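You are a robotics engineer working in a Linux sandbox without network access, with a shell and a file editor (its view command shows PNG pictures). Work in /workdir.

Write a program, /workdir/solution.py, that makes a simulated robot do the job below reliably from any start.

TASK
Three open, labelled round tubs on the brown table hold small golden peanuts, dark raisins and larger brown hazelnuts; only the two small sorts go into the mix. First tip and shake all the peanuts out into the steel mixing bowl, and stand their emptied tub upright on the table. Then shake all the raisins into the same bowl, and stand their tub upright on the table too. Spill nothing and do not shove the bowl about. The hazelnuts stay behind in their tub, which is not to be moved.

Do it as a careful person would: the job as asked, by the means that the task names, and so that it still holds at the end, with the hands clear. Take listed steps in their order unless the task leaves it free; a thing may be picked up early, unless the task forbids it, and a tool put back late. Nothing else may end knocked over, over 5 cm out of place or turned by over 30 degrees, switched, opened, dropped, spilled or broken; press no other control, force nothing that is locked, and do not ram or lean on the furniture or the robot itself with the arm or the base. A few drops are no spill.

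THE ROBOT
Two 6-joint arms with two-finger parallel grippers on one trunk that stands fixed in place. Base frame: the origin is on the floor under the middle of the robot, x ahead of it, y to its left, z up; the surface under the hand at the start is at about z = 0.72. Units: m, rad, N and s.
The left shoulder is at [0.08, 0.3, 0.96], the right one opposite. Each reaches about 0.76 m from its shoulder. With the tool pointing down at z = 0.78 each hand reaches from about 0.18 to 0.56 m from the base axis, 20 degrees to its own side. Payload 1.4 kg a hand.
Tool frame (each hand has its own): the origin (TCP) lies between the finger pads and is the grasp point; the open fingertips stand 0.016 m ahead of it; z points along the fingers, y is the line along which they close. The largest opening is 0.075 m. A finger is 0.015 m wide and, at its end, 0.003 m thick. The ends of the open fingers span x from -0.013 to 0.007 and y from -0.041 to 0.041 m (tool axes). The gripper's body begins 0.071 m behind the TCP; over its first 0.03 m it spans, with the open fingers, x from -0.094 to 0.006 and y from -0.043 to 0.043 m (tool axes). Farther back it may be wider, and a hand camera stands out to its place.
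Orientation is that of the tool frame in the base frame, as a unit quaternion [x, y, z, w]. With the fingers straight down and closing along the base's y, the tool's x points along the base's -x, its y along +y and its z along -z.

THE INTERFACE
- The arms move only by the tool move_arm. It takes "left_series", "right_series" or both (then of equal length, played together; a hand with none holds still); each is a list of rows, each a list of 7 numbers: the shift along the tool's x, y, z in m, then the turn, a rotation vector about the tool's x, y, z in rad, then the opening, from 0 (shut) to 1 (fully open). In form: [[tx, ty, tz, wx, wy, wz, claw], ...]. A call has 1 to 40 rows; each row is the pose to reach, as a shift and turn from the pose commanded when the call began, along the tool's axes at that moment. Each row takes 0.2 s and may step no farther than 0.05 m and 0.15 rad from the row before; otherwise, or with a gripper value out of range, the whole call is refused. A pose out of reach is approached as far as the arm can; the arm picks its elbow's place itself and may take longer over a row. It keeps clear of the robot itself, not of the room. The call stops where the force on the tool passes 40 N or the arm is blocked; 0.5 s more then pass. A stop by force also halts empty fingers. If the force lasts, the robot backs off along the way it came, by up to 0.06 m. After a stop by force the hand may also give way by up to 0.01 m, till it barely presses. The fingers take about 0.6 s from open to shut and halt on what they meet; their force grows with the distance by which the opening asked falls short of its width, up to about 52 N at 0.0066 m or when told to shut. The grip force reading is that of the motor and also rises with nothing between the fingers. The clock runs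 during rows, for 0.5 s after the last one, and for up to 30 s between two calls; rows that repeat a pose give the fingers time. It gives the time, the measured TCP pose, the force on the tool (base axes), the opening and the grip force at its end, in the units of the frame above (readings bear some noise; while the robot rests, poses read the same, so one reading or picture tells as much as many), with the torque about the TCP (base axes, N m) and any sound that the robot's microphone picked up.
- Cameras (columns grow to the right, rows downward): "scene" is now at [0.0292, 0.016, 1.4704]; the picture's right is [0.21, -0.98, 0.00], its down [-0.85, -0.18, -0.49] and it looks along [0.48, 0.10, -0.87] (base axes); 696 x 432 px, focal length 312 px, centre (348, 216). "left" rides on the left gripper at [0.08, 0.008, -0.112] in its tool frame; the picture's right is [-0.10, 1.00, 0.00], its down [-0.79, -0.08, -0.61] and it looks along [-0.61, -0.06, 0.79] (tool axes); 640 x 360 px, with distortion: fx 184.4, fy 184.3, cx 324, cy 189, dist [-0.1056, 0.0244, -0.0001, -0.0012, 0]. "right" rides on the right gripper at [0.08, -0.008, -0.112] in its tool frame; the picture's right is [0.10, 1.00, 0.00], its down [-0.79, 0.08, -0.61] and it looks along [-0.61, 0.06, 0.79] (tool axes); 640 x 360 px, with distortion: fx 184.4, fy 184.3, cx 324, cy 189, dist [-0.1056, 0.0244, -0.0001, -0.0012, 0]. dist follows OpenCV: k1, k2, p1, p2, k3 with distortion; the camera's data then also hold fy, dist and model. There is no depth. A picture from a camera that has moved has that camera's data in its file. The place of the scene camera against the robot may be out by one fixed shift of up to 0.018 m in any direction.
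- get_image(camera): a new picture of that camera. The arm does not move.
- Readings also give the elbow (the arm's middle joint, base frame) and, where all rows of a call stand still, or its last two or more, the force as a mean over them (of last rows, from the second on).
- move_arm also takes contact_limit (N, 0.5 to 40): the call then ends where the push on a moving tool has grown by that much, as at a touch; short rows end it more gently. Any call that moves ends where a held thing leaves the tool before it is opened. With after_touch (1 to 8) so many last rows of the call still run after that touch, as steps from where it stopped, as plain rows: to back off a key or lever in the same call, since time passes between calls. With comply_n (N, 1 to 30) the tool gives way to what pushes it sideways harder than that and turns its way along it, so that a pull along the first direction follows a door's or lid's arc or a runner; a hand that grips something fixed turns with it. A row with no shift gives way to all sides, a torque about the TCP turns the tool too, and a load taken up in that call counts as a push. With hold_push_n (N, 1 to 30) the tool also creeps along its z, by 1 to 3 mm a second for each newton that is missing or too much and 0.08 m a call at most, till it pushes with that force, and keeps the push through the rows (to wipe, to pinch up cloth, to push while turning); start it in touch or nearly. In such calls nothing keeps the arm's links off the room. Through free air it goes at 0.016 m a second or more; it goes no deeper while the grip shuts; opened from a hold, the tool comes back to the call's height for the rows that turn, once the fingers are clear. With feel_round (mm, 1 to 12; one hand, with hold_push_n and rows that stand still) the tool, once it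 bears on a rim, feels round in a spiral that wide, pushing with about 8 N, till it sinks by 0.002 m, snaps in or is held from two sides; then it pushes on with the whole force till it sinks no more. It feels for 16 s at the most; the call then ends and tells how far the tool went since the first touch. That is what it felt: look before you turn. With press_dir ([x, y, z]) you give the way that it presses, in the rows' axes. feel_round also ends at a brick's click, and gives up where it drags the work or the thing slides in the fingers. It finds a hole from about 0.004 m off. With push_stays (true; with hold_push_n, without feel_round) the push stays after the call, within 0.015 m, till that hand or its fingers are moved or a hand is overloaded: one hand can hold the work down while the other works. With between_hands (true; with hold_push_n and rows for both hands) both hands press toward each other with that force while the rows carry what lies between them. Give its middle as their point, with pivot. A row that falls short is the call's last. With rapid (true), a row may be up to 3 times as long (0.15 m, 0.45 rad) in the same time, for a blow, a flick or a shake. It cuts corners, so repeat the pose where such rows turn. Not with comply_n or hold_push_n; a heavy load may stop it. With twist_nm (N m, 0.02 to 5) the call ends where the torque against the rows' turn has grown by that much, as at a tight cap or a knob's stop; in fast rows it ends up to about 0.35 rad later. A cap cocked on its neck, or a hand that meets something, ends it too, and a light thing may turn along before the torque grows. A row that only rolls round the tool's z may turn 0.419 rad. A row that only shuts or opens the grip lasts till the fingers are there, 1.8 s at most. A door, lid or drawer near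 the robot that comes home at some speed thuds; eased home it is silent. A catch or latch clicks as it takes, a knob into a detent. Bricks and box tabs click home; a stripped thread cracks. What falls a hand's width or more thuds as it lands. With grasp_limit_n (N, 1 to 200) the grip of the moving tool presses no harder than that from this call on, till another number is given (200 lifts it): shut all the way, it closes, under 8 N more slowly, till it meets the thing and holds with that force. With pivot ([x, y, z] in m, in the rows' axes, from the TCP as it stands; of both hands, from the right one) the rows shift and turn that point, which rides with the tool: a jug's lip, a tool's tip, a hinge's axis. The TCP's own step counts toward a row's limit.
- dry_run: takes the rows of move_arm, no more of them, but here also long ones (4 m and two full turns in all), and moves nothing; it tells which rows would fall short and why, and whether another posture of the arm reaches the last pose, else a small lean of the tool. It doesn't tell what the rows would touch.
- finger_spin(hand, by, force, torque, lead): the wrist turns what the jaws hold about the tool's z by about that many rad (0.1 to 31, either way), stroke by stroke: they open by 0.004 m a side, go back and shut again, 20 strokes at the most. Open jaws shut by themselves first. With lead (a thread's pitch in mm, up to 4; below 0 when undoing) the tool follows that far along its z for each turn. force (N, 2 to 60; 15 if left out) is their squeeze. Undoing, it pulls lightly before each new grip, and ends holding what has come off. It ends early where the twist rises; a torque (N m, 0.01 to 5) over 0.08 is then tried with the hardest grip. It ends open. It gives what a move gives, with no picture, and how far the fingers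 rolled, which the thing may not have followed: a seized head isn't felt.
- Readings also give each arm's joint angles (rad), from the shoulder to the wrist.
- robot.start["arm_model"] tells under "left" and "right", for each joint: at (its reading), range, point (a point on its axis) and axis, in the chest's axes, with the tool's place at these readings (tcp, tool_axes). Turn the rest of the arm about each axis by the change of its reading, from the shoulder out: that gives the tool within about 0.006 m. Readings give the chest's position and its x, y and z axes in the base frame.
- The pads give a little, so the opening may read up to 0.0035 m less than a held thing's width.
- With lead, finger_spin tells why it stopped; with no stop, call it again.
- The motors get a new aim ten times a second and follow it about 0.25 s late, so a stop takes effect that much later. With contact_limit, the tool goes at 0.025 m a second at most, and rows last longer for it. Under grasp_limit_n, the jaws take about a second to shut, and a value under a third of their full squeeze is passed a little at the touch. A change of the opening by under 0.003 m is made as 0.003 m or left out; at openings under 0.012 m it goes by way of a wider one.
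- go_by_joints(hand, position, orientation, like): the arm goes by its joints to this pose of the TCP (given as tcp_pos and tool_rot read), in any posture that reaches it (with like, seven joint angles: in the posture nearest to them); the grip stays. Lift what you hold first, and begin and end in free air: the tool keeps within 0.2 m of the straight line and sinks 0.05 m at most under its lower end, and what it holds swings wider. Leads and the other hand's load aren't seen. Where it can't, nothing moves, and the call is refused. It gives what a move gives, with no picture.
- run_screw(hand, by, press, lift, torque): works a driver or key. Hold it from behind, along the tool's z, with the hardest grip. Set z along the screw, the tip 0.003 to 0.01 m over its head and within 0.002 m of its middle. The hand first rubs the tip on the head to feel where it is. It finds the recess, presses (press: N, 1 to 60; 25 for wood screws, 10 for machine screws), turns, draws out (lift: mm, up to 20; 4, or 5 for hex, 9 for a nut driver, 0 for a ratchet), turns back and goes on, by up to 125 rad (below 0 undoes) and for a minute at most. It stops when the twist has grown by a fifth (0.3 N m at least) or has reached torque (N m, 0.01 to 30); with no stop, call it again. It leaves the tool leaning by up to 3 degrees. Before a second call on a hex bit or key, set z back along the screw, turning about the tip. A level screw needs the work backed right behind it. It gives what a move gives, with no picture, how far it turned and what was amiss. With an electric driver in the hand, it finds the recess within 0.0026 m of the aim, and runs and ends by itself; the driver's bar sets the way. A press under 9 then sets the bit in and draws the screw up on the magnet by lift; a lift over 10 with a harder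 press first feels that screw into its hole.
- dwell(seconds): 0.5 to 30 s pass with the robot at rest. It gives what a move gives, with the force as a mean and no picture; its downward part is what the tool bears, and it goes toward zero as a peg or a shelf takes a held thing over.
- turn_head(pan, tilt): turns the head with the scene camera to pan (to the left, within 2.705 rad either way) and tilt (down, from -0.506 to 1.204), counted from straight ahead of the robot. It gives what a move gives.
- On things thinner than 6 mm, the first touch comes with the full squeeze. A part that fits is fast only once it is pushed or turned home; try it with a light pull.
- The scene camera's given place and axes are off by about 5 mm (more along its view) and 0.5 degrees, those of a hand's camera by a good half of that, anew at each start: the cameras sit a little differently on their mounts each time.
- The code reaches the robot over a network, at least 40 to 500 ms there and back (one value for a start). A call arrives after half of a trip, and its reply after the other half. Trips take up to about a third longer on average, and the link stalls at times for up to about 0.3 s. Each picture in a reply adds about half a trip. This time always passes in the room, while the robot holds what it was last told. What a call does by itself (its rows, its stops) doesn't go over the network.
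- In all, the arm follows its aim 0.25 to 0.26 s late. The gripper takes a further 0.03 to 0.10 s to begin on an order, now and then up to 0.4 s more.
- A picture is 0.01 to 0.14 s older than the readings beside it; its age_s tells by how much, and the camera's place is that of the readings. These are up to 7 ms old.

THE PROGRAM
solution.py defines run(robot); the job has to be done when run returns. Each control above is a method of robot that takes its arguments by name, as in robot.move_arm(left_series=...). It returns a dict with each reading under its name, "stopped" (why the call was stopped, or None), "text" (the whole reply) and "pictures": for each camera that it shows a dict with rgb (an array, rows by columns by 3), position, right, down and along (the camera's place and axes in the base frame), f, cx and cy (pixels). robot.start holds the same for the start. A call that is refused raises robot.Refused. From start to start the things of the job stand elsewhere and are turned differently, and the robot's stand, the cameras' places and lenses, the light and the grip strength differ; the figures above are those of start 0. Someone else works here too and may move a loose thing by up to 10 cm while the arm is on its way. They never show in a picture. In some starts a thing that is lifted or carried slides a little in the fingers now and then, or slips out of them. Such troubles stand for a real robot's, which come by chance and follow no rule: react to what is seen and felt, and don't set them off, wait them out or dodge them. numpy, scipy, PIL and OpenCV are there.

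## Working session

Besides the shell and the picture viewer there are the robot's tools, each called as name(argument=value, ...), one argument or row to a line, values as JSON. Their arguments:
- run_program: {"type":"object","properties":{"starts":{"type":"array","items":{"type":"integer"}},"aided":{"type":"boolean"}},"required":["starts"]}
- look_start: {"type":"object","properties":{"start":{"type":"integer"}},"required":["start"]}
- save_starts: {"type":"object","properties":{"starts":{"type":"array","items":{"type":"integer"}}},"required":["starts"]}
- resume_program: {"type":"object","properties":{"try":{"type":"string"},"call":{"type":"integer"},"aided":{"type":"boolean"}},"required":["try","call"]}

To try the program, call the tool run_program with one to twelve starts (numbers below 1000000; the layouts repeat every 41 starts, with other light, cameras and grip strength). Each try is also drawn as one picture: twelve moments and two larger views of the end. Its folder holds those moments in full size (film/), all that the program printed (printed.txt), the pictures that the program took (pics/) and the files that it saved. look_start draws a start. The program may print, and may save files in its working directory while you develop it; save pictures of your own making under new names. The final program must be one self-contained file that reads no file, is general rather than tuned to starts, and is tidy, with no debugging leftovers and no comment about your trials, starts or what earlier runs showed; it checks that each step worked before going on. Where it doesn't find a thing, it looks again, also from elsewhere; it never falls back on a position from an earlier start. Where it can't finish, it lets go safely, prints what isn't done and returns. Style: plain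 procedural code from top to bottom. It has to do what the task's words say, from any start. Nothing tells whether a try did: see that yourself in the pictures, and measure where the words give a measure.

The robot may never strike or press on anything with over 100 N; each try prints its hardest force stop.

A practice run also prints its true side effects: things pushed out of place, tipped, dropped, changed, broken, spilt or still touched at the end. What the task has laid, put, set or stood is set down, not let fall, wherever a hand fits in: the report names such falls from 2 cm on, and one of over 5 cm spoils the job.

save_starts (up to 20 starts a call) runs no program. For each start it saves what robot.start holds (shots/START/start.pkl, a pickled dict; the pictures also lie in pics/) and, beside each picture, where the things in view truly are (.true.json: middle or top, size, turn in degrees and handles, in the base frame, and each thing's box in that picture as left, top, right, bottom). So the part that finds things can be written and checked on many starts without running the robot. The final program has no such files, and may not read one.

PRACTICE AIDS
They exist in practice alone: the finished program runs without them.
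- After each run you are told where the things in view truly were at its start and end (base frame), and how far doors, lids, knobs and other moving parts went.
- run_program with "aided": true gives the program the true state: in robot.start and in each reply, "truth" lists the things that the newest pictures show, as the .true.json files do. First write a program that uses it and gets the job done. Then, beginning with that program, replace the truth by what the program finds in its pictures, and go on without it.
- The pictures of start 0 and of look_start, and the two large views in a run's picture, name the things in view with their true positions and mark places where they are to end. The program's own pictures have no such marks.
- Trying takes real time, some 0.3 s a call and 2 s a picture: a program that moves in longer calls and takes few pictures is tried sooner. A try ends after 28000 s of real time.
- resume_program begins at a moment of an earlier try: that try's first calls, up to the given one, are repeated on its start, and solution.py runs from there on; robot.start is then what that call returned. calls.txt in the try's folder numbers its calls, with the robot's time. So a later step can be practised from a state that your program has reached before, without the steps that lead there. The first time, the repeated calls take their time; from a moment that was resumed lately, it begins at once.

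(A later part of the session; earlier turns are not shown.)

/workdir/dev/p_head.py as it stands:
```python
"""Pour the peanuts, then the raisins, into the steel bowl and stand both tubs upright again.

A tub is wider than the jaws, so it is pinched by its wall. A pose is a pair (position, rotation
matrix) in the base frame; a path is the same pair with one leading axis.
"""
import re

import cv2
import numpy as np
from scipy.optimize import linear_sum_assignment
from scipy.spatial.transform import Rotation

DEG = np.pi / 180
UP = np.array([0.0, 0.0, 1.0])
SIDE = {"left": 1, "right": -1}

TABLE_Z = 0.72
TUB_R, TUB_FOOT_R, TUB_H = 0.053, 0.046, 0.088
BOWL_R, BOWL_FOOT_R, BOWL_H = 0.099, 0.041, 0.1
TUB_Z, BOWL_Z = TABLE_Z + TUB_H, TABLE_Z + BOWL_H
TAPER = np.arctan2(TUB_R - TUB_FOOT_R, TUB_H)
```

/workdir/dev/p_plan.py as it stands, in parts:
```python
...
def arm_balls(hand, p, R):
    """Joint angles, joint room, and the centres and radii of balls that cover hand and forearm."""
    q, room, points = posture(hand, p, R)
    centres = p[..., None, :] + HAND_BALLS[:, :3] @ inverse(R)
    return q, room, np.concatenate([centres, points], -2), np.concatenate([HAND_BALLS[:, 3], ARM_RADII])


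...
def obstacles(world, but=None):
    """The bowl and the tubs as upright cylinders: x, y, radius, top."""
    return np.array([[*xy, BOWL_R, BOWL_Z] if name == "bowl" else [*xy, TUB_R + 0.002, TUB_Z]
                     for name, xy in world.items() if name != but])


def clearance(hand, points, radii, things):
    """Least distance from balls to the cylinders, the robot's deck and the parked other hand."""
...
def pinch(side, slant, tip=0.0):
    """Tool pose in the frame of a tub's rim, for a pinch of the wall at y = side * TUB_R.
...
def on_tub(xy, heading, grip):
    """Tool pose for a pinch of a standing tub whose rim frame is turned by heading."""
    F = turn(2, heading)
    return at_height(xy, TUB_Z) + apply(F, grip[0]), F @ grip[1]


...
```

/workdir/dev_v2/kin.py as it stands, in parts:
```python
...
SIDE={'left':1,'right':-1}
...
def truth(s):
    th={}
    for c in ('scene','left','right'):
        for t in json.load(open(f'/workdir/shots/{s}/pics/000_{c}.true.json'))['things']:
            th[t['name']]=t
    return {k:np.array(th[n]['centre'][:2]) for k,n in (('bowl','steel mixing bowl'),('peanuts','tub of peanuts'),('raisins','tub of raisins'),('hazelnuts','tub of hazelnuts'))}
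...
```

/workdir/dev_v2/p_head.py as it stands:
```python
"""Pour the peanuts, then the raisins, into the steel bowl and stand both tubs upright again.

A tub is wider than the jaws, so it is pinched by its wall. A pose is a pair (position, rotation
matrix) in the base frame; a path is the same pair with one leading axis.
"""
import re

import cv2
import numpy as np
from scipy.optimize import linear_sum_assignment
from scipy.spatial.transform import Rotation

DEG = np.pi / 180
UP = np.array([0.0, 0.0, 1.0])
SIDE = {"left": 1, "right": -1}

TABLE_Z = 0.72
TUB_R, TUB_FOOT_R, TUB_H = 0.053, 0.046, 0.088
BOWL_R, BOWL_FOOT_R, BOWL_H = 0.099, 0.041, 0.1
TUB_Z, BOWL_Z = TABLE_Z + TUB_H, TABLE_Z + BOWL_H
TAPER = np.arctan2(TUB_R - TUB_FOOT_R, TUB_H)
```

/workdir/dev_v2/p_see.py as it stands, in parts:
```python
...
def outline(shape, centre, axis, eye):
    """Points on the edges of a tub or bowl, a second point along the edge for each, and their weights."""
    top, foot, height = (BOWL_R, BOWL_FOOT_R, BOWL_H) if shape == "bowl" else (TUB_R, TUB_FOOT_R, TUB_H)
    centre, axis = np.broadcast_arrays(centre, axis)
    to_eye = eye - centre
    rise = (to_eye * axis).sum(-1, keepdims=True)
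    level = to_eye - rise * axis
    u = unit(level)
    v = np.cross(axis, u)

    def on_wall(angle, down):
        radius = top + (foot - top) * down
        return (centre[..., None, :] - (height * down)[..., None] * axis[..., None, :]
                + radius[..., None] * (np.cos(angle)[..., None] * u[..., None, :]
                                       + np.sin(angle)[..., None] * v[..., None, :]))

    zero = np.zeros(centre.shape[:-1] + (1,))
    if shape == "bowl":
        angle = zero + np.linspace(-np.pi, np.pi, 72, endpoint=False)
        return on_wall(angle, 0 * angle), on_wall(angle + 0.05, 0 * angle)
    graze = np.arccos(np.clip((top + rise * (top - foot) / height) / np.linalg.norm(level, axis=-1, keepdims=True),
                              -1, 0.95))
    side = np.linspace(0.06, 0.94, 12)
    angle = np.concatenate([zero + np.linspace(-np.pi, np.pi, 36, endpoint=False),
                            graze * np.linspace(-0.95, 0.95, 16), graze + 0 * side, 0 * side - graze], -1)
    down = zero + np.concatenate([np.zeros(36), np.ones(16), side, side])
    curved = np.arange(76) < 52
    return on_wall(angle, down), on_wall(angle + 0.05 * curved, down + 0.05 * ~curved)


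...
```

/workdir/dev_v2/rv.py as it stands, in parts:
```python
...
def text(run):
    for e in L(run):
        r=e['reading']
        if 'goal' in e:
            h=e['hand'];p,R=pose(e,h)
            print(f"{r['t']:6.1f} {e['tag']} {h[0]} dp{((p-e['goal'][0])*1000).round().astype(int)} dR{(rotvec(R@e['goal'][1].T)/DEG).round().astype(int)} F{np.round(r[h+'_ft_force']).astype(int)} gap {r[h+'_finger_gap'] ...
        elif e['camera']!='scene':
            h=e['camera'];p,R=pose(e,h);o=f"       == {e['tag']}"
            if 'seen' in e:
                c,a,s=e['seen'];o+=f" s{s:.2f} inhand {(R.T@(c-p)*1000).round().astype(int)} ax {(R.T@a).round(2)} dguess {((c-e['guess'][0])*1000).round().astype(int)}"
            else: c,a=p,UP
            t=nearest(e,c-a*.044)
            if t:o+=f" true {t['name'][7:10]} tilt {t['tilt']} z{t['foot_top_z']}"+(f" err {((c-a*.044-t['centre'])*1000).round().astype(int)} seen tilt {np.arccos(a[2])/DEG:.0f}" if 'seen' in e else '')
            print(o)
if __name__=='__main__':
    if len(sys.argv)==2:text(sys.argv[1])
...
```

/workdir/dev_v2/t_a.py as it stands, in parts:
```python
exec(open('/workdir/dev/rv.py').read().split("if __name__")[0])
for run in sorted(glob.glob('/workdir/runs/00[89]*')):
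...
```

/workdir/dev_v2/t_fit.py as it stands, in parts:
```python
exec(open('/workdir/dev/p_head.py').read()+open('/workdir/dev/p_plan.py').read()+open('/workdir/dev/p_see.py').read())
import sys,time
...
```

```bash
cd /workdir && cat >> dev/rv.py <<'E'
E
python3 - <<'E'
s=open('/workdir/dev/rv.py').read()
s=s.replace("""            print(o)
""","""            B=[t for t in e.get('truth') or [] if t['name'].startswith('steel')]
            if B:o+=f" B{np.round(B[0]['centre'][:2],3)}"
            print(o)
""")
open('/workdir/dev/rv.py','w').write(s)
E
python3 dev/rv.py 016_start24 | sed -n 5,95p | cut -c1-190
```

```text
  12.7 joints l dp[-4  3  3] dR[0 1 0] F[-5  2 -1] gap 0.0749 0.0 
  14.2 move l dp[-2  0  4] dR[0 0 0] F[-3  1  2] gap 0.064 0.0 
       == look s0.52 inhand [ 31 -44 165] ax [-0.32 -0.64 -0.7 ] dguess [-24   0 -29] true pea tilt 0 z[0.72, 0.808] err [-12   2 -29] seen tilt 4 B[0.491 0.102]
  21.4 move l dp[-3 -2  5] dR[0 0 0] F[-15   4   2] gap 0.064 0.1 
  22.6 settled l dp[ 1 -3 13] dR[-1 -1  0] F[ 4 -1  2] gap 0.064 0.0 
  23.6 move l dp[ 0 -3  9] dR[0 0 0] F[ 6 -2  0] gap 0.064 0.2 
  24.8 settled l dp[ 1 -1 -4] dR[0 0 0] F[-1  0  2] gap 0.064 0.0 
       == hover s0.48 inhand [ 42 -21  59] ax [-0.37 -0.78 -0.5 ] dguess [13  1 -4] true pea tilt 0 z[0.72, 0.808] err [  6   1 -27] seen tilt 5 B[0.491 0.102]
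  28.1 move l dp[ 4 -4 13] dR[-1 -1  0] F[ 4 -1  2] gap 0.064 0.0 
  29.2 settled l dp[ 5 -2  1] dR[ 0 -1  0] F[ 5 -2  1] gap 0.064 0.0 
       == in s0.33 inhand [ 27 -57  25] ax [-0.4  -0.85 -0.34] dguess [ 9 -2 -6] true pea tilt 0 z[0.72, 0.808] err [ 19  -2 -31] seen tilt 5 B[0.491 0.102]
  35.2 move l dp[10 -4 30] dR[-1 -3  0] F[2 0 0] gap 0.0128 3.2 stopped in row 16 (left hand): the arm was blocked (hand on something outside); the commanded pose is now the measured one
  37.0 move l dp[ -6   2 -12] dR[2 3 0] F[ 1  0 -1] gap 0.0051 41.7 
       == shut true pea tilt 52 z[0.7, 0.874] B[0.475 0.101]
  38.3 move l dp[2 0 3] dR[-1 -1  0] F[ 4  0 -2] gap 0.0048 41.2 
  39.5 settled l dp[-12   6 -34] dR[2 4 0] F[-12   5   2] gap 0.0054 42.3 
  40.9 move l dp[-18   8 -49] dR[3 6 0] F[ 2 -1 -4] gap 0.0054 41.7 
  42.0 settled l dp[ -5   4 -27] dR[2 6 0] F[ 3 -1 -4] gap 0.0054 42.1 
  42.8 move l dp[-15   8 -41] dR[2 6 0] F[ 6 -1 -3] gap 0.0054 42.1 
  44.0 settled l dp[  3   0 -15] dR[2 6 0] F[10 -3 -4] gap 0.0054 42.9 
  44.8 move l dp[-17   9 -45] dR[3 6 0] F[11 -3 -6] gap 0.0054 42.5 
       == lift s0.33 inhand [  1 -48  -1] ax [-0.76 -0.07 -0.64] dguess [ 14 -10 -17] true pea tilt 46 z[0.706, 0.874] err [ 16  -2 -28] seen tilt 43 B[0.464 0.1  ]
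       == back s0.37 inhand [  1 -48  -2] ax [-0.76 -0.08 -0.65] dguess [-1  0  0] true pea tilt 46 z[0.706, 0.874] err [ 16  -2 -28] seen tilt 43 B[0.464 0.1  ]
  60.1 move l dp[-12   0  -9] dR[0 3 0] F[-1 -1  1] gap 0.0054 42.6 
       == down s0.43 inhand [  1 -51  -2] ax [-0.78 -0.09 -0.62] dguess [ 0 -2  0] true pea tilt 3 z[0.79, 0.884] err [ -1  -3 -18] seen tilt 5 B[0.464 0.1  ]
  63.8 move l dp[-12   0  -9] dR[0 4 0] F[ 0 -1  0] gap 0.0054 41.7 
  64.8 move l dp[-11   0  -8] dR[0 3 0] F[ 0 -1  1] gap 0.0054 42.4 
       == lower true pea tilt 1 z[0.745, 0.836] B[0.464 0.1  ]
  65.9 move l dp[-12   0 -10] dR[0 4 0] F[-4 -1  0] gap 0.0054 42.2 
       == lower true pea tilt 1 z[0.738, 0.828] B[0.464 0.1  ]
  67.0 move l dp[-11   0  -8] dR[0 4 0] F[3 0 0] gap 0.0054 42.4 
       == lower true pea tilt 1 z[0.734, 0.824] B[0.464 0.1  ]
  68.1 move l dp[-10  -1  -8] dR[0 4 0] F[ 2  0 -1] gap 0.0054 42.1 
       == lower true pea tilt 1 z[0.728, 0.818] B[0.464 0.1  ]
  69.2 move l dp[-12   0 -10] dR[0 4 0] F[ 0 -1  2] gap 0.0054 42.7 
       == lower true pea tilt 1 z[0.72, 0.81] B[0.464 0.1  ]
  70.3 move l dp[-9  0 -6] dR[0 3 0] F[1 0 1] gap 0.0054 42.6 
       == lower true pea tilt 0 z[0.72, 0.809] B[0.464 0.1  ]
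  75.0 move l dp[-1  0  1] dR[0 0 0] F[-1  0  1] gap 0.0637 0.1 
       == open true pea tilt 0 z[0.72, 0.808] B[0.464 0.1  ]
  78.5 move l dp[ 0  2 -5] dR[0 1 0] F[ 3  0 -1] gap 0.0637 0.0 
       == left true pea tilt 0 z[0.72, 0.808] B[0.464 0.1  ]
  79.6 move l dp[-2  0 -8] dR[0 1 0] F[-4  0 -4] gap 0.0637 0.1 
  81.0 joints l dp[ 3  1 -3] dR[0 0 0] F[ 3 -1 -1] gap 0.0637 0.1 
  86.7 joints l dp[-2  2  5] dR[0 0 1] F[-2  1  0] gap 0.0637 0.1 
  88.3 move l dp[1 1 4] dR[0 0 0] F[0 1 3] gap 0.0637 0.0 
       == look s0.51 inhand [-15  29 133] ax [-0.55  0.11 -0.82] dguess [-12 -15 -19] true pea tilt 0 z[0.72, 0.808] err [-18 -12 -18] seen tilt 4 B[0.464 0.1  ]
  95.9 move l dp[-2 -3  2] dR[0 0 0] F[-1  0  2] gap 0.0637 0.0 
  97.1 settled l dp[-2 -2  2] dR[0 0 0] F[-3  0  1] gap 0.0637 0.1 
       == hover s0.42 inhand [33 53 35] ax [-0.76  0.06 -0.65] dguess [ 9  7 -3] true pea tilt 0 z[0.72, 0.808] err [ -6  -1 -18] seen tilt 5 B[0.464 0.1  ]
 100.4 move l dp[ 2 -2  7] dR[0 0 0] F[-1  0  4] gap 0.0637 0.1 
 101.6 settled l dp[ 2 -2  7] dR[0 0 0] F[ 0 -1  2] gap 0.0637 0.0 
 102.4 move l dp[ 2 -2  7] dR[0 0 0] F[ 0 -2  2] gap 0.0637 0.0 
 103.5 settled l dp[ 1  1 -1] dR[0 0 0] F[0 0 1] gap 0.0637 0.0 
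       == in s0.38 inhand [-15  50 -15] ax [-0.85  0.07 -0.52] dguess [ 6  1 -5] true pea tilt 0 z[0.72, 0.808] err [  6   0 -22] seen tilt 4 B[0.464 0.1  ]
 110.4 move l dp[ 7  0 10] dR[ 0 -2  0] F[-2  1  3] gap 0.0122 35.5 
       == shut true pea tilt 0 z[0.72, 0.809] B[0.464 0.1  ]
 111.9 move l dp[ -6   0 -14] dR[0 2 0] F[ 3 -1 -5] gap 0.0122 35.2 
 113.1 settled l dp[ -8   2 -22] dR[0 2 0] F[ 4 -1 -4] gap 0.0122 35.6 
 114.3 move l dp[-15   1 -22] dR[0 4 0] F[-1  1 -5] gap 0.0122 35.6 
 115.5 settled l dp[-9  1 -8] dR[0 4 0] F[-1 -1 -5] gap 0.0122 35.2 
 116.4 move l dp[-14   1 -22] dR[0 4 0] F[-1  1 -4] gap 0.0122 34.7 
 117.6 settled l dp[1 0 1] dR[0 4 0] F[-1  2 -4] gap 0.0122 35.5 
       == lift s0.35 inhand [ -7  47 -21] ax [-0.86  0.1  -0.5 ] dguess [-2 -1 -6] true pea tilt 5 z[0.739, 0.838] err [  7  -1 -20] seen tilt 10 B[0.464 0.1  ]
 122.7 move l dp[ 0  1 -6] dR[0 1 0] F[ 0  0 -1] gap 0.0 37.4 stopped in row 11 (left hand): the held thing left the tool; the commanded pose is now the measured one
 127.7 move l dp[0 0 0] dR[0 0 0] F[1 0 0] gap 0.064 0.0 
 129.2 joints l dp[ 4  1 -3] dR[0 0 0] F[3 0 0] gap 0.064 0.2 
 135.6 joints l dp[-2  3  4] dR[-1  0  0] F[-1  1  2] gap 0.064 0.0 
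 137.1 move l dp[0 1 5] dR[0 0 0] F[-1  0  2] gap 0.064 0.0 
       == look s0.57 inhand [-12 -49 137] ax [-0.61 -0.06 -0.79] dguess [ -3   1 -22] true pea tilt 0 z[0.72, 0.808] err [-18  -8 -21] seen tilt 5 B[0.464 0.1  ]
 144.1 move l dp[-4 -2  1] dR[0 1 0] F[-6 -1  2] gap 0.064 0.0 
 145.3 settled l dp[-4 -1  1] dR[0 1 0] F[-4 -1  2] gap 0.064 0.0 
       == hover s0.44 inhand [ 34 -38  34] ax [-0.77 -0.09 -0.64] dguess [ 5  6 -6] true pea tilt 0 z[0.72, 0.808] err [ -7  -2 -19] seen tilt 6 B[0.464 0.1  ]
 148.9 move l dp[ 2 -1  5] dR[ 0 -1  0] F[ 1 -2  4] gap 0.064 0.0 
 150.1 settled l dp[ 2 -1  4] dR[ 0 -1  0] F[ 2 -1  2] gap 0.064 0.0 
 150.9 move l dp[ 2 -1  5] dR[ 0 -1  0] F[0 0 2] gap 0.064 0.1 
 152.1 settled l dp[0 0 1] dR[ 0 -1  0] F[1 0 2] gap 0.064 0.1 
       == in s0.33 inhand [-11 -48 -16] ax [-0.85 -0.1  -0.53] dguess [ 3  1 -5] true pea tilt 0 z[0.72, 0.808] err [  4  -1 -23] seen tilt 4 B[0.464 0.1  ]
 159.2 move l dp[4 0 6] dR[ 0 -1  0] F[-1  0  3] gap 0.0131 49.8 
       == shut true pea tilt 1 z[0.72, 0.81] B[0.464 0.1  ]
 161.2 move l dp[-4 -1 -9] dR[0 1 0] F[2 0 0] gap 0.0067 50.3 
 162.3 settled l dp[ -6   0 -13] dR[0 1 0] F[1 0 1] gap 0.007 49.5 
 163.3 move l dp[-14  -1 -20] dR[0 4 0] F[-2  0 -5] gap 0.007 49.8 
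 164.5 settled l dp[-10   0 -11] dR[0 4 0] F[-1  0 -5] gap 0.007 50.1 
 165.5 move l dp[-15  -1 -22] dR[0 4 0] F[ 0  0 -7] gap 0.007 50.1 
 166.7 settled l dp[-1  0 -2] dR[0 4 0] F[-1  0 -4] gap 0.007 49.6 
       == lift s0.36 inhand [ -1 -50  -6] ax [-0.84 -0.1  -0.53] dguess [  6  -2 -20] true pea tilt 3 z[0.726, 0.822] err [  3  -1 -21] seen tilt 8 B[0.464 0.1  ]
 171.7 move l dp[-10   1 -25] dR[0 4 0] F[-4  0 -6] gap 0.0051 49.8 
 172.8 settled l dp[ 4  3 -5] dR[0 4 0] F[ 0 -1 -5] gap 0.0054 50.5 
 177.0 move l dp[ -2   7 -10] dR[2 1 1] F[-8  0 -3] gap 0.0054 49.6 
 183.2 move l dp[ -5   1 -16] dR[1 3 0] F[ 4 -1 -1] gap 0.0054 50.1 
```

View /workdir/runs/016_start24/film.png

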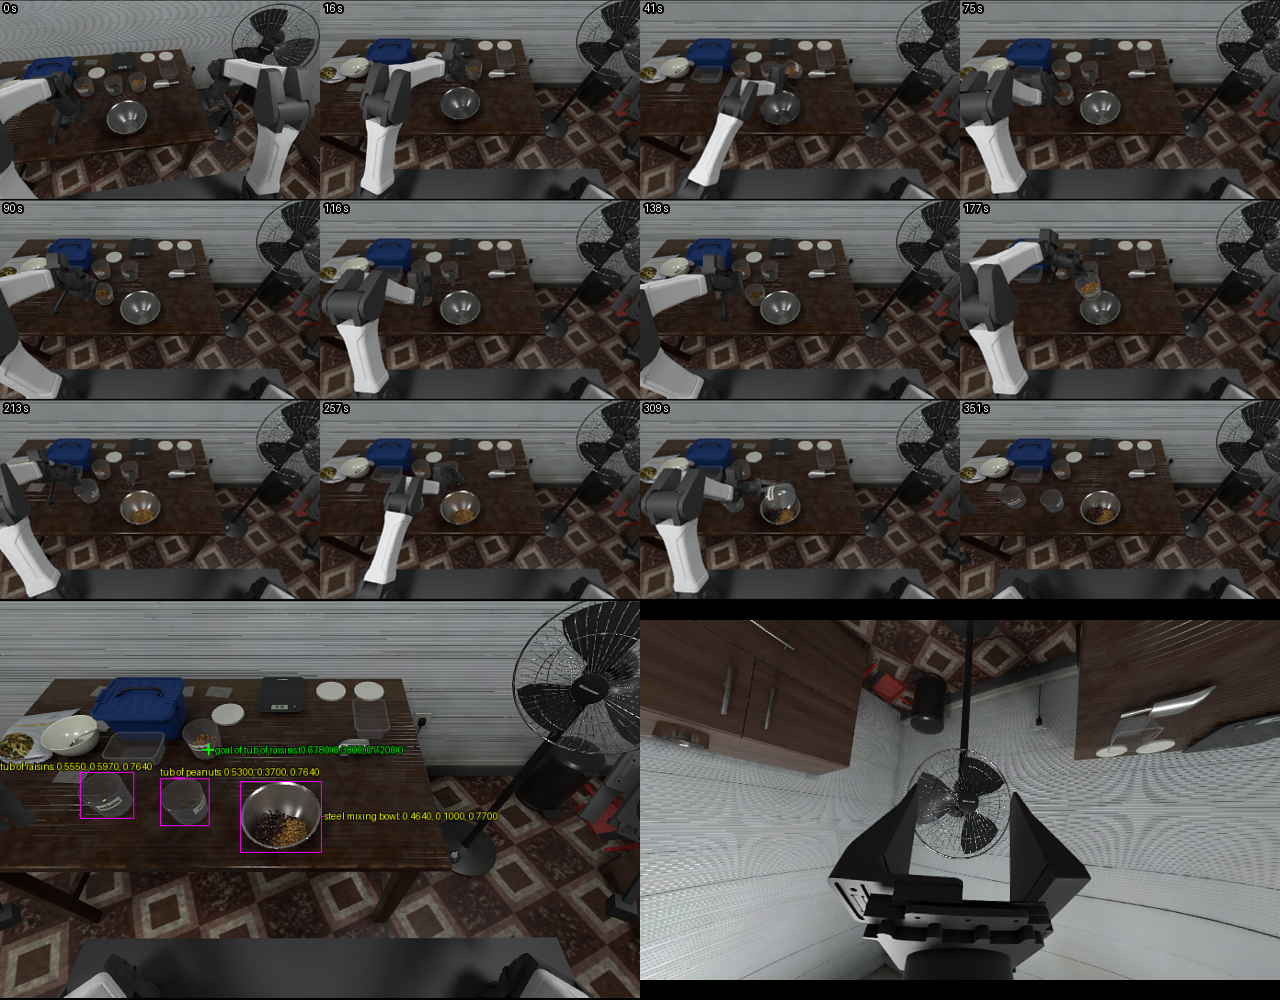

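```bash
cd /workdir && cat > dev/t_far.py <<'E'
exec(open('dev/p_head.py').read()+open('dev/p_plan.py').read())
import sys
sys.path.insert(0,'dev')
from kin import truth
for s,name in ((24,'peanuts'),(26,'peanuts'),(26,'raisins'),(12,'raisins')):
    w=truth(s);things=obstacles(w,name);print(s,name)
    H=np.arange(0,360,3)*DEG
    for hand in SIDE:
      for side in (1,-1):
        for slant in (0,18,32,44,54):
            o=''
            for tip in (24,30,36,42,48,54,60):
                p,R=on_tub(w[name],H,pinch(side,slant*DEG,tip*DEG))
                p=p-UP*.032*(1-np.cos(tip*DEG))
                q,room,c,r=arm_balls(hand,p,R)
                cl=np.minimum(clearance(hand,c,r,things),(c[...,2]-r).min(-1)-TABLE_Z)
                ok=room>0
                if ok.any():
                    i=np.argmax(np.where(ok,cl,-9));per=[clearance(hand,c[i,k:k+1],r[k:k+1],things) for k in range(len(r))]
                    o+=f" t{tip}:h{H[i]/DEG:.0f} cl{cl[i]*1000:.0f}(b{np.argmin(per)})"
            if o:print(' ',hand[0],side,slant,o)
E
python3 dev/t_far.py
```

```text
24 peanuts
  l 1 0  t48:h69 cl6(b7) t54:h66 cl0(b10) t60:h63 cl-11(b12)
  l 1 18  t42:h63 cl12(b7) t48:h54 cl6(b6) t54:h51 cl-2(b7) t60:h51 cl-9(b10)
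  l 1 32  t42:h51 cl12(b6) t48:h48 cl6(b10) t54:h42 cl-3(b6) t60:h39 cl-13(b14)
  l 1 44  t42:h45 cl12(b10) t48:h39 cl-1(b10) t54:h33 cl-12(b6) t60:h36 cl-23(b14)
  l 1 54  t42:h36 cl2(b6) t48:h33 cl-10(b10) t54:h30 cl-15(b10) t60:h21 cl-34(b6)
  l -1 0  t48:h234 cl5(b10) t54:h228 cl-10(b12) t60:h225 cl-20(b12)
  l -1 18  t42:h255 cl5(b12) t48:h264 cl6(b9) t54:h279 cl-8(b10) t60:h282 cl-19(b10)
  l -1 32  t42:h273 cl12(b12) t48:h285 cl4(b10) t54:h288 cl-13(b10) t60:h291 cl-23(b10)
  l -1 44  t42:h288 cl11(b10) t48:h294 cl-4(b10) t54:h297 cl-18(b10) t60:h261 cl-26(b10)
  l -1 54  t42:h282 cl2(b10) t48:h276 cl-12(b10) t54:h270 cl-24(b12) t60:h267 cl-30(b12)
  r 1 0  t60:h114 cl-5(b10)
  r 1 18  t60:h102 cl-5(b10)
  r 1 32  t60:h93 cl-4(b10)
  r 1 44  t60:h90 cl-6(b6)
  r -1 0  t60:h294 cl-16(b12)
  r -1 18  t60:h309 cl-5(b12)
  r -1 32  t60:h300 cl-4(b12)
  r -1 44  t60:h315 cl-6(b12)
26 peanuts
  l 1 0  t42:h54 cl11(b12) t48:h45 cl6(b6) t54:h42 cl0(b6) t60:h39 cl-5(b10)
  l 1 18  t42:h36 cl12(b12) t48:h30 cl6(b6) t54:h27 cl1(b6) t60:h24 cl-5(b6)
  l 1 32  t36:h36 cl-7(b12) t42:h21 cl12(b6) t48:h18 cl7(b6) t54:h15 cl1(b6) t60:h15 cl-4(b6)
  l 1 44  t36:h18 cl19(b12) t42:h12 cl13(b6) t48:h9 cl8(b6) t54:h6 cl2(b6) t60:h6 cl-6(b6)
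  l 1 54  t30:h18 cl8(b12) t36:h6 cl19(b6) t42:h6 cl14(b6) t48:h3 cl8(b6) t54:h3 cl2(b6) t60:h3 cl-8(b6)
  l -1 0  t42:h213 cl11(b12) t48:h213 cl6(b12) t54:h219 cl0(b12) t60:h219 cl-5(b12)
  l -1 18  t42:h234 cl12(b12) t48:h234 cl6(b12) t54:h231 cl1(b12) t60:h231 cl-5(b12)
  l -1 32  t36:h255 cl11(b7) t42:h246 cl12(b12) t48:h243 cl7(b12) t54:h240 cl1(b12) t60:h237 cl-4(b12)
  l -1 44  t36:h258 cl18(b7) t42:h252 cl13(b12) t48:h249 cl8(b12) t54:h246 cl2(b12) t60:h240 cl-6(b12)
  l -1 54  t30:h279 cl-15(b7) t36:h261 cl19(b7) t42:h255 cl14(b12) t48:h249 cl8(b12) t54:h243 cl2(b12) t60:h240 cl-8(b12)
  r 1 0  t24:h108 cl-18(b4) t30:h93 cl7(b4) t36:h84 cl16(b12) t42:h81 cl5(b12) t48:h75 cl-8(b12) t54:h72 cl-22(b12) t60:h72 cl-29(b12)
  r 1 18  t24:h84 cl9(b12) t30:h72 cl2(b12) t36:h66 cl-7(b12) t42:h63 cl-16(b12) t48:h60 cl-27(b12) t54:h57 cl-26(b12) t60:h57 cl-22(b12)
  r 1 32  t24:h60 cl-18(b12) t30:h54 cl-24(b12) t36:h99 cl-29(b4) t42:h99 cl-32(b12) t48:h48 cl-32(b12) t54:h45 cl-19(b12) t60:h45 cl-16(b12)
  r 1 44  t24:h93 cl-20(b4) t30:h93 cl-22(b4) t36:h93 cl-24(b4) t42:h36 cl-22(b12) t48:h36 cl-19(b12) t54:h36 cl-16(b12) t60:h39 cl-22(b12)
  r 1 54  t24:h27 cl-16(b12) t30:h27 cl-15(b12) t36:h30 cl-20(b12) t42:h30 cl-19(b12) t48:h30 cl-17(b12) t54:h30 cl-15(b12) t60:h33 cl-21(b12)
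  r -1 0  t24:h264 cl-31(b7) t30:h264 cl-40(b7) t36:h315 cl-39(b5) t42:h318 cl-38(b5) t48:h324 cl-29(b5) t54:h327 cl-24(b8) t60:h252 cl-22(b6)
  r -1 18  t24:h285 cl-18(b5) t30:h270 cl-27(b7) t36:h333 cl-22(b5) t42:h336 cl-19(b8) t48:h336 cl-27(b12) t54:h264 cl-29(b7) t60:h264 cl-29(b7)
  r -1 32  t24:h339 cl-18(b12) t30:h282 cl-22(b7) t36:h336 cl-30(b12) t42:h333 cl-32(b5) t48:h273 cl-34(b7) t54:h273 cl-35(b7) t60:h270 cl-27(b7)
  r -1 44  t24:h297 cl-20(b5) t30:h291 cl-21(b7) t36:h339 cl-25(b5) t42:h336 cl-31(b8) t48:h279 cl-35(b7) t54:h279 cl-36(b7) t60:h279 cl-37(b7)
  r -1 54  t24:h342 cl-19(b11) t30:h294 cl-22(b7) t36:h339 cl-29(b8) t42:h345 cl-36(b11) t48:h285 cl-39(b7) t54:h285 cl-41(b7) t60:h282 cl-35(b7)
26 raisins
  l 1 0  t24:h102 cl-17(b6) t30:h105 cl-21(b6) t36:h57 cl-21(b4) t42:h51 cl-15(b4) t48:h45 cl-4(b4) t54:h111 cl-8(b6) t60:h114 cl-5(b7)
  l 1 18  t24:h75 cl-9(b4) t30:h45 cl-12(b4) t36:h36 cl2(b4) t42:h33 cl-4(b12) t48:h102 cl-8(b6) t54:h102 cl-8(b6) t60:h105 cl-5(b7)
  l 1 32  t24:h33 cl2(b4) t30:h33 cl-0(b4) t36:h33 cl-2(b4) t42:h33 cl-6(b12) t48:h93 cl-13(b6) t54:h96 cl-5(b6) t60:h96 cl-5(b6)
  l 1 44  t24:h27 cl6(b4) t30:h27 cl5(b4) t36:h27 cl-2(b11) t42:h27 cl-10(b11) t48:h87 cl-14(b6) t54:h90 cl-7(b6) t60:h90 cl-7(b6)
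  l 1 54  t24:h27 cl4(b11) t30:h30 cl-1(b4) t36:h27 cl-9(b11) t42:h27 cl-15(b8) t48:h84 cl-12(b6) t54:h84 cl-13(b6) t60:h84 cl-14(b6)
  l -1 0  t24:h252 cl-9(b5) t30:h270 cl20(b5) t36:h270 cl16(b5) t42:h267 cl11(b5) t48:h291 cl4(b12) t54:h294 cl-1(b12) t60:h294 cl-5(b12)
  l -1 18  t24:h276 cl18(b5) t30:h276 cl14(b12) t36:h273 cl5(b12) t42:h270 cl-4(b12) t48:h306 cl-11(b12) t54:h309 cl0(b12) t60:h306 cl-5(b12)
  l -1 32  t24:h276 cl6(b12) t30:h273 cl1(b5) t36:h273 cl-2(b12) t42:h273 cl-8(b12) t48:h318 cl-8(b12) t54:h321 cl1(b12) t60:h318 cl-4(b12)
  l -1 44  t24:h279 cl7(b12) t30:h279 cl3(b12) t36:h279 cl-2(b11) t42:h330 cl0(b12) t48:h330 cl4(b12) t54:h330 cl2(b12) t60:h327 cl-6(b12)
  l -1 54  t24:h279 cl3(b11) t30:h276 cl-0(b5) t36:h336 cl-0(b12) t42:h336 cl2(b12) t48:h336 cl4(b12) t54:h336 cl2(b12) t60:h330 cl-8(b12)
12 raisins
  l 1 0  t36:h69 cl4(b4) t42:h66 cl-1(b9) t48:h105 cl-6(b6) t54:h108 cl-3(b6) t60:h108 cl-5(b10)
  l 1 18  t36:h60 cl4(b4) t42:h57 cl1(b6) t48:h96 cl-9(b6) t54:h99 cl-6(b6) t60:h99 cl-8(b6)
  l 1 32  t30:h54 cl10(b4) t36:h51 cl4(b6) t42:h51 cl-1(b9) t48:h87 cl-12(b6) t54:h90 cl-11(b6) t60:h93 cl-7(b6)
  l 1 44  t30:h48 cl11(b6) t36:h45 cl5(b6) t42:h42 cl-6(b9) t48:h78 cl-16(b6) t54:h84 cl-12(b6) t60:h84 cl-14(b6)
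  l 1 54  t24:h45 cl19(b6) t30:h42 cl11(b6) t36:h45 cl2(b9) t42:h51 cl-10(b9) t48:h72 cl-17(b6) t54:h75 cl-18(b6) t60:h78 cl-17(b6)
  l -1 0  t36:h261 cl16(b12) t42:h255 cl9(b5) t48:h255 cl-7(b12) t54:h252 cl-21(b9) t60:h252 cl-35(b10)
  l -1 18  t36:h264 cl14(b5) t42:h261 cl5(b9) t48:h264 cl-8(b9) t54:h267 cl-20(b12) t60:h264 cl-34(b11)
  l -1 32  t30:h276 cl4(b12) t36:h276 cl4(b12) t42:h270 cl-2(b12) t48:h270 cl-13(b9) t54:h273 cl-23(b9) t60:h306 cl-33(b12)
  l -1 44  t30:h285 cl7(b11) t36:h282 cl2(b11) t42:h279 cl-1(b9) t48:h282 cl-11(b9) t54:h315 cl-22(b12) t60:h315 cl-22(b12)
  l -1 54  t24:h291 cl7(b12) t30:h291 cl9(b12) t36:h291 cl5(b11) t42:h291 cl-2(b10) t48:h303 cl-12(b12) t54:h318 cl-13(b12) t60:h318 cl-13(b12)
  r 1 0  t60:h120 cl-5(b12)
  r 1 18  t60:h105 cl-5(b12)
  r 1 32  t60:h96 cl-4(b6)
  r 1 44  t60:h96 cl-16(b12)
  r -1 0  t60:h300 cl-5(b12)
  r -1 18  t60:h312 cl-5(b12)
  r -1 32  t60:h321 cl-5(b7)
  r -1 44  t60:h324 cl-6(b12)
```

```bash
cd /workdir && python3 dev/rv.py 016_start24 look,hover,in,shut,lift hand 5 .5 && python3 - <<'E'
from PIL import Image
im=Image.open('/workdir/dev/m0.png');print(im.size)
E
python3 dev/rv.py 016_start26 | grep -E "==|stopped" | cut -c1-170 | grep -v lower | head -40
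```

```text
(1600, 720)
       == look s0.64 inhand [  1 -67 131] ax [-0.04 -0.48 -0.88] dguess [-25  -2  -5] true pea tilt 0 z[0.72, 0.808] err [ -8 -13  -5] seen tilt 3 B[ 0.547 -0.189]
       == hover s0.61 inhand [ -3 -28  70] ax [-0.01 -0.66 -0.75] dguess [ 3  0 -5] true pea tilt 0 z[0.72, 0.808] err [ -3 -10  -7] seen tilt 3 B[ 0.547 -0.189]
       == in s0.28 inhand [ -8 -56  25] ax [-0.01 -0.76 -0.65] dguess [-2  4 -4] true pea tilt 0 z[0.72, 0.808] err [ -1  -5 -11] seen tilt 2 B[ 0.546 -0.189]
  34.1 move r dp[11  3 25] dR[ 1 -4  0] F[-3 -2  1] gap 0.03 1.7 stopped in row 10 (right hand): the held thing left the tool; the commanded pose is now the measured one
  35.7 move r dp[2 1 2] dR[ 0 -1  0] F[2 2 0] gap 0.0149 3.0 stopped in row 4 (right hand): the held thing left the tool; the commanded pose is now the measured one
  36.8 move r dp[0 1 0] dR[0 0 0] F[1 0 0] gap 0.0113 0.4 stopped in row 1 (right hand): the held thing left the tool; the commanded pose is now the measured one
       == shut true pea tilt 45 z[0.697, 0.867] B[ 0.546 -0.189]
       == lift s0.41 inhand [  2 -47 -25] ax [ 0.25  0.06 -0.97] dguess [-2 -6 -1] true pea tilt 39 z[0.728, 0.893] err [-18   0  17] seen tilt 48 B[ 0.542 -0.193]
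       == back s0.43 inhand [  1 -48 -23] ax [ 0.3  -0.01 -0.95] dguess [ 1  1 -2] true pea tilt 39 z[0.728, 0.893] err [-18   3  14] seen tilt 45 B[ 0.542 -0.193]
       == down s0.51 inhand [  0 -49 -15] ax [ 0.32 -0.02 -0.95] dguess [ 1  0 -8] true pea tilt 18 z[0.73, 0.858] err [-7 -3 21] seen tilt 4 B[ 0.542 -0.193]
       == open true pea tilt 0 z[0.72, 0.808] B[ 0.542 -0.193]
       == left true pea tilt 0 z[0.72, 0.808] B[ 0.542 -0.193]
       == look s0.55 inhand [-26  35 127] ax [-0.58  0.05 -0.81] dguess [11 -8 -6] true pea tilt 0 z[0.72, 0.808] err [ -4 -12  -6] seen tilt 3 B[ 0.542 -0.193]
       == hover s0.47 inhand [39 44 28] ax [-0.74  0.07 -0.67] dguess [-2  1 -3] true pea tilt 0 z[0.72, 0.808] err [-3 -9 -4] seen tilt 3 B[ 0.542 -0.193]
       == in s0.39 inhand [-11  54 -21] ax [-0.81  0.09 -0.58] dguess [-3  4 -3] true pea tilt 0 z[0.72, 0.808] err [-1 -3 -6] seen tilt 1 B[ 0.542 -0.193]
       == shut true pea tilt 0 z[0.72, 0.809] B[ 0.542 -0.193]
       == lift s0.40 inhand [ -8  49 -25] ax [-0.82  0.08 -0.57] dguess [-4 -2 -2] true pea tilt 5 z[0.734, 0.834] err [ 1 -3 -5] seen tilt 5 B[ 0.542 -0.193]
       == half s0.48 inhand [ -7  51 -23] ax [-0.79  0.08 -0.6 ] dguess [-1  1 -3] true pea tilt 45 z[0.858, 1.024] err [-3  1 -5] seen tilt 44 B[ 0.542 -0.193]
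       == tipped true pea tilt 125 z[0.853, 1.026] B[ 0.542 -0.193]
       == shaken true pea tilt 127 z[0.862, 1.035] B[ 0.542 -0.193]
       == back s0.34 inhand [ -8  50 -23] ax [-0.79  0.07 -0.61] dguess [0 2 0] true pea tilt 5 z[0.904, 1.006] err [-1  1 -3] seen tilt 2 B[ 0.542 -0.193]
       == down s0.32 inhand [ -8  51 -22] ax [-0.8   0.08 -0.6 ] dguess [0 2 0] true pea tilt 2 z[0.794, 0.887] err [ 3 -6 -5] seen tilt 1 B[ 0.542 -0.193]
       == open true pea tilt 0 z[0.72, 0.808] B[ 0.542 -0.193]
       == left true pea tilt 0 z[0.72, 0.808] B[ 0.542 -0.193]
       == look s0.65 inhand [  5  91 131] ax [-0.01  0.5  -0.87] dguess [-15   7   9] true rai tilt 0 z[0.72, 0.808] err [-2 -2  9] seen tilt 1 B[ 0.542 -0.193]
       == hover s0.64 inhand [-2 31 70] ax [-0.02  0.6  -0.8 ] dguess [ 1 -1 -1] true rai tilt 0 z[0.72, 0.808] err [-1 -3  7] seen tilt 1 B[ 0.542 -0.193]
       == in s0.51 inhand [-4 61 20] ax [-0.    0.73 -0.69] dguess [ 0  0 -1] true rai tilt 0 z[0.72, 0.808] err [-2 -5  6] seen tilt 1 B[ 0.542 -0.193]
       == shut true rai tilt 43 z[0.704, 0.861] B[ 0.542 -0.193]
       == lift s0.49 inhand [  4  42 -15] ax [ 0.19 -0.03 -0.98] dguess [  1   8 -12] true rai tilt 39 z[0.73, 0.881] err [-5  1  5] seen tilt 45 B[ 0.542 -0.193]
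       == back s0.47 inhand [  6  45 -13] ax [ 0.23  0.04 -0.97] dguess [-1  2 -4] true rai tilt 39 z[0.73, 0.882] err [-3  1  5] seen tilt 42 B[ 0.542 -0.193]
       == down s0.57 inhand [  8  48 -13] ax [ 0.24  0.05 -0.97] dguess [0 2 1] true rai tilt 16 z[0.763, 0.883] err [3 5 5] seen tilt 2 B[ 0.542 -0.193]
       == open true rai tilt 0 z[0.72, 0.808] B[ 0.542 -0.193]
       == left true rai tilt 0 z[0.72, 0.808] B[ 0.542 -0.193]
       == look s0.60 inhand [-28  40 130] ax [-0.57  0.08 -0.81] dguess [ 7 -6 -6] true rai tilt 0 z[0.72, 0.808] err [ -5 -11  -6] seen tilt 3 B[ 0.542 -0.193]
       == hover s0.47 inhand [38 44 30] ax [-0.73  0.08 -0.67] dguess [-1  2 -4] true rai tilt 0 z[0.72, 0.808] err [-3 -7 -5] seen tilt 3 B[ 0.542 -0.193]
       == in s0.36 inhand [-11  54 -19] ax [-0.82  0.1  -0.56] dguess [ 0  4 -3] true rai tilt 0 z[0.72, 0.808] err [ 1 -1 -8] seen tilt 2 B[ 0.542 -0.193]
       == shut true rai tilt 1 z[0.72, 0.809] B[ 0.542 -0.193]
       == lift s0.34 inhand [ -7  50 -27] ax [-0.81  0.11 -0.58] dguess [-6  0 -2] true rai tilt 4 z[0.737, 0.835] err [-1  0 -5] seen tilt 4 B[ 0.542 -0.193]
       == half s0.47 inhand [ -8  50 -25] ax [-0.82  0.1  -0.56] dguess [ 1  2 -1] true rai tilt 46 z[0.865, 1.01] err [-4  1 -4] seen tilt 46 B[ 0.542 -0.193]
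       == tipped true rai tilt 125 z[0.861, 1.007] B[ 0.542 -0.193]
```

View /workdir/dev/m0.png

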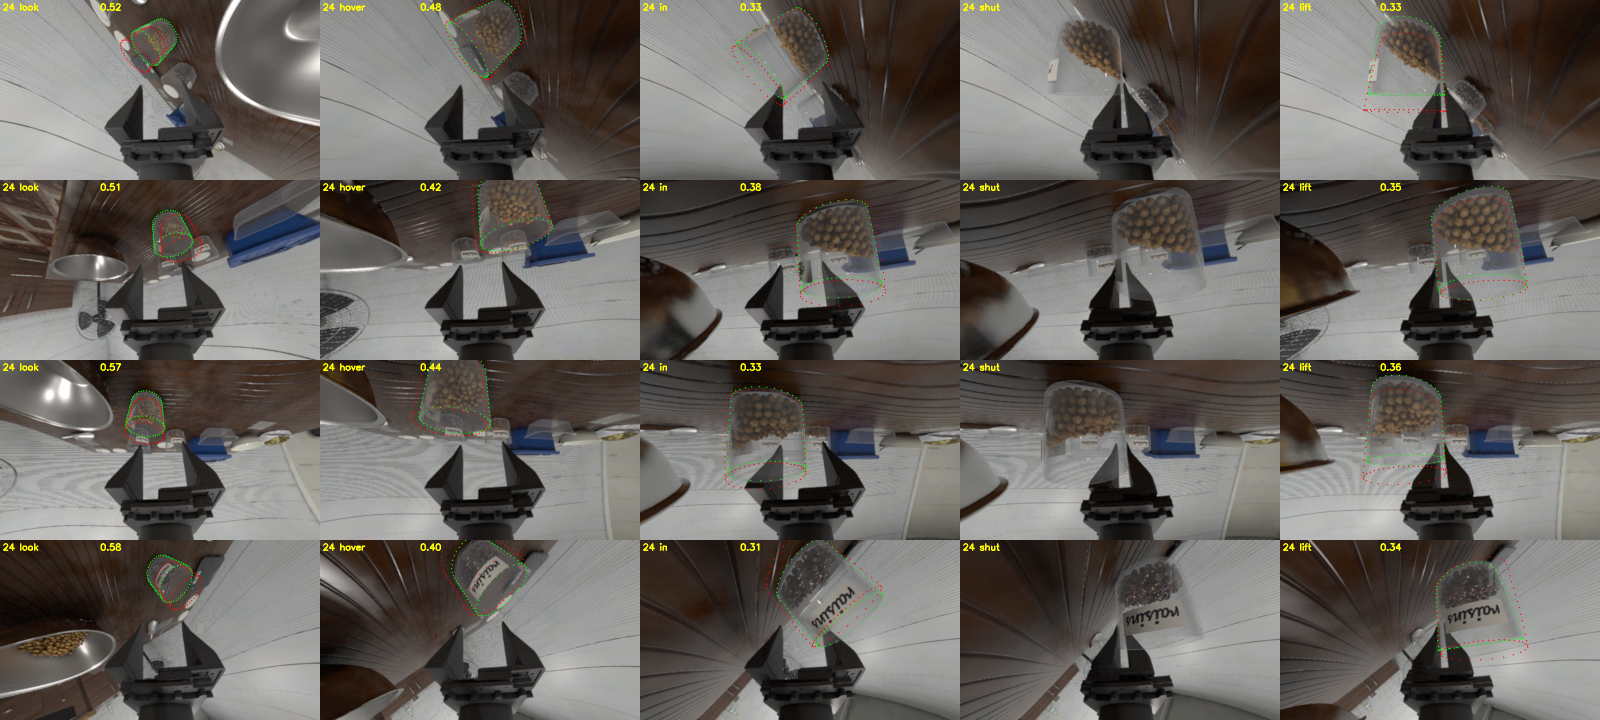

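```bash
cd /workdir && python3 dev/rv.py 016_start26 in,lift,down,open hand 4 .6
```

```text
(no output)
```

View /workdir/dev/m0.png

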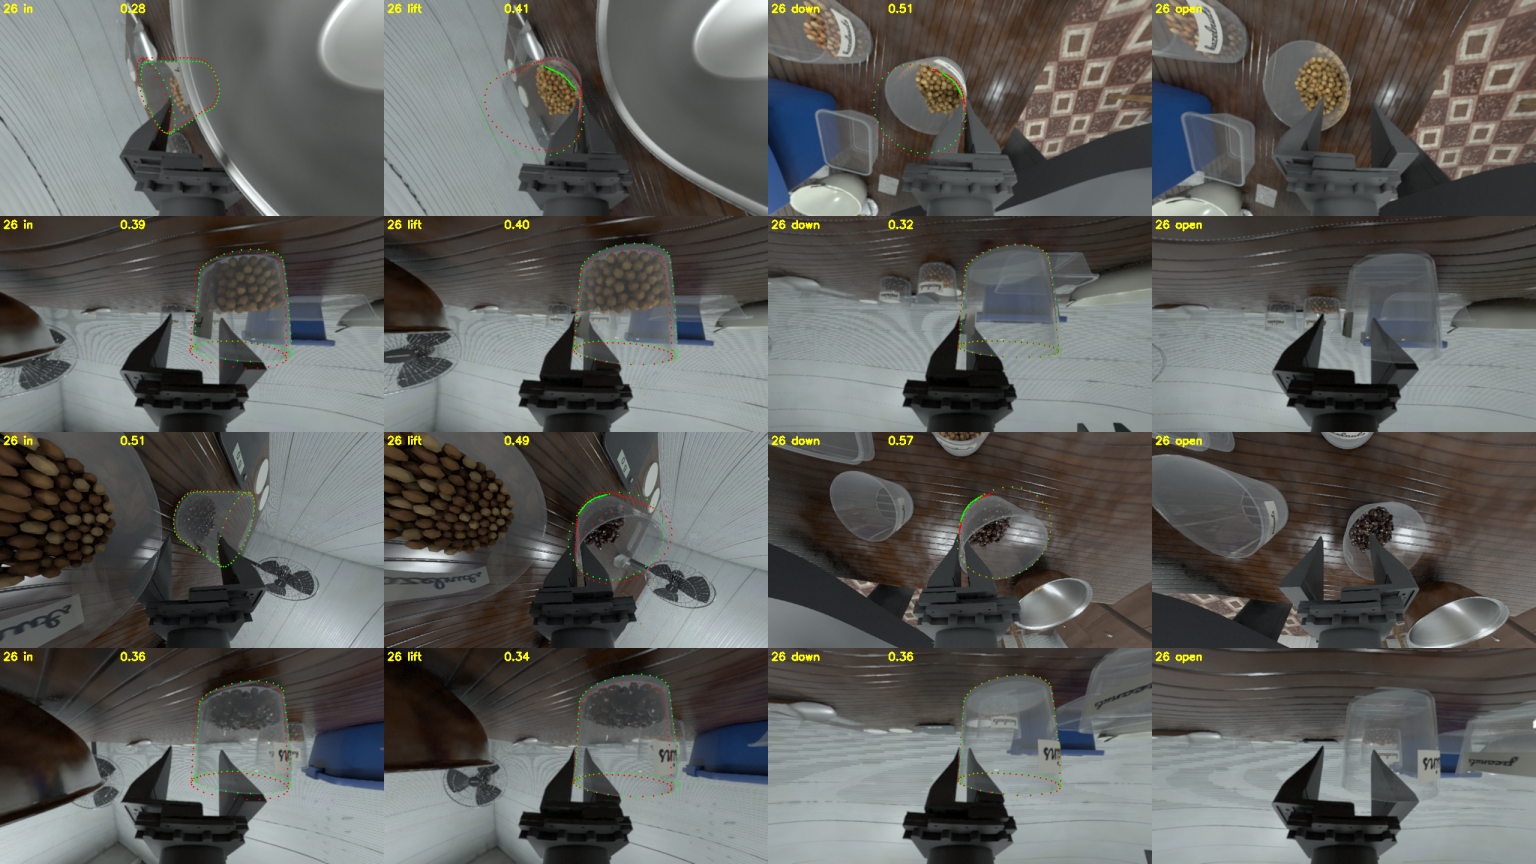

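```bash
cd /workdir && python3 - <<'E'
s=open('dev/p_see.py').read()
s=s.replace('''    """Points on the edges of a tub or bowl, a second point along the edge for each, and their weights."""''','''    """Points on the edges of a tub or bowl, rim first, and for each the next point along its edge."""''')
s=s.replace('''    curved = np.arange(76) < 52
    return on_wall(angle, down), on_wall(angle + 0.05 * curved, down + 0.05 * ~curved)
''','''    ahead = np.concatenate([zero + np.full(36, np.pi / 18), graze * np.full(16, 0.127), zero + np.zeros(24)], -1)
    return on_wall(angle - ahead / 2, down), on_wall(angle + ahead / 2, down + 0.08 * (ahead == 0))
''')
open('/tmp/see_new.py','w').write(s)
E
sed -n '/^def outline/,/^def widen/p' dev/p_see.py
```

```text
def outline(shape, centre, axis, eye):
    """Points on the edges of a tub or bowl, a second point along the edge for each, and their weights."""
    top, foot, height = (BOWL_R, BOWL_FOOT_R, BOWL_H) if shape == "bowl" else (TUB_R, TUB_FOOT_R, TUB_H)
    centre, axis = np.broadcast_arrays(centre, axis)
    to_eye = eye - centre
    rise = (to_eye * axis).sum(-1, keepdims=True)
    level = to_eye - rise * axis
    u = unit(level)
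    v = np.cross(axis, u)

    def on_wall(angle, down):
        radius = top + (foot - top) * down
        return (centre[..., None, :] - (height * down)[..., None] * axis[..., None, :]
                + radius[..., None] * (np.cos(angle)[..., None] * u[..., None, :]
                                       + np.sin(angle)[..., None] * v[..., None, :]))

    zero = np.zeros(centre.shape[:-1] + (1,))
    if shape == "bowl":
        angle = zero + np.linspace(-np.pi, np.pi, 72, endpoint=False)
        return on_wall(angle, 0 * angle), on_wall(angle + 0.05, 0 * angle)
    graze = np.arccos(np.clip((top + rise * (top - foot) / height) / np.linalg.norm(level, axis=-1, keepdims=True),
                              -1, 0.95))
    side = np.linspace(0.06, 0.94, 12)
    angle = np.concatenate([zero + np.linspace(-np.pi, np.pi, 36, endpoint=False),
                            graze * np.linspace(-0.95, 0.95, 16), graze + 0 * side, 0 * side - graze], -1)
    down = zero + np.concatenate([np.zeros(36), np.ones(16), side, side])
    curved = np.arange(76) < 52
    return on_wall(angle, down), on_wall(angle + 0.05 * curved, down + 0.05 * ~curved)


def edge_score(picture, maps, shape, centre, axis):
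    points, further = outline(shape, centre, axis, picture["position"])
    uv = project(picture, points)
    step = project(picture, further) - uv
    across = np.rint(np.arctan2(step[..., 0], -step[..., 1]) * EDGE_BINS / np.pi).astype(int) % EDGE_BINS
    return look_up(maps, uv, UNSEEN, across).mean(-1)


def widen(maps, pixels):
```

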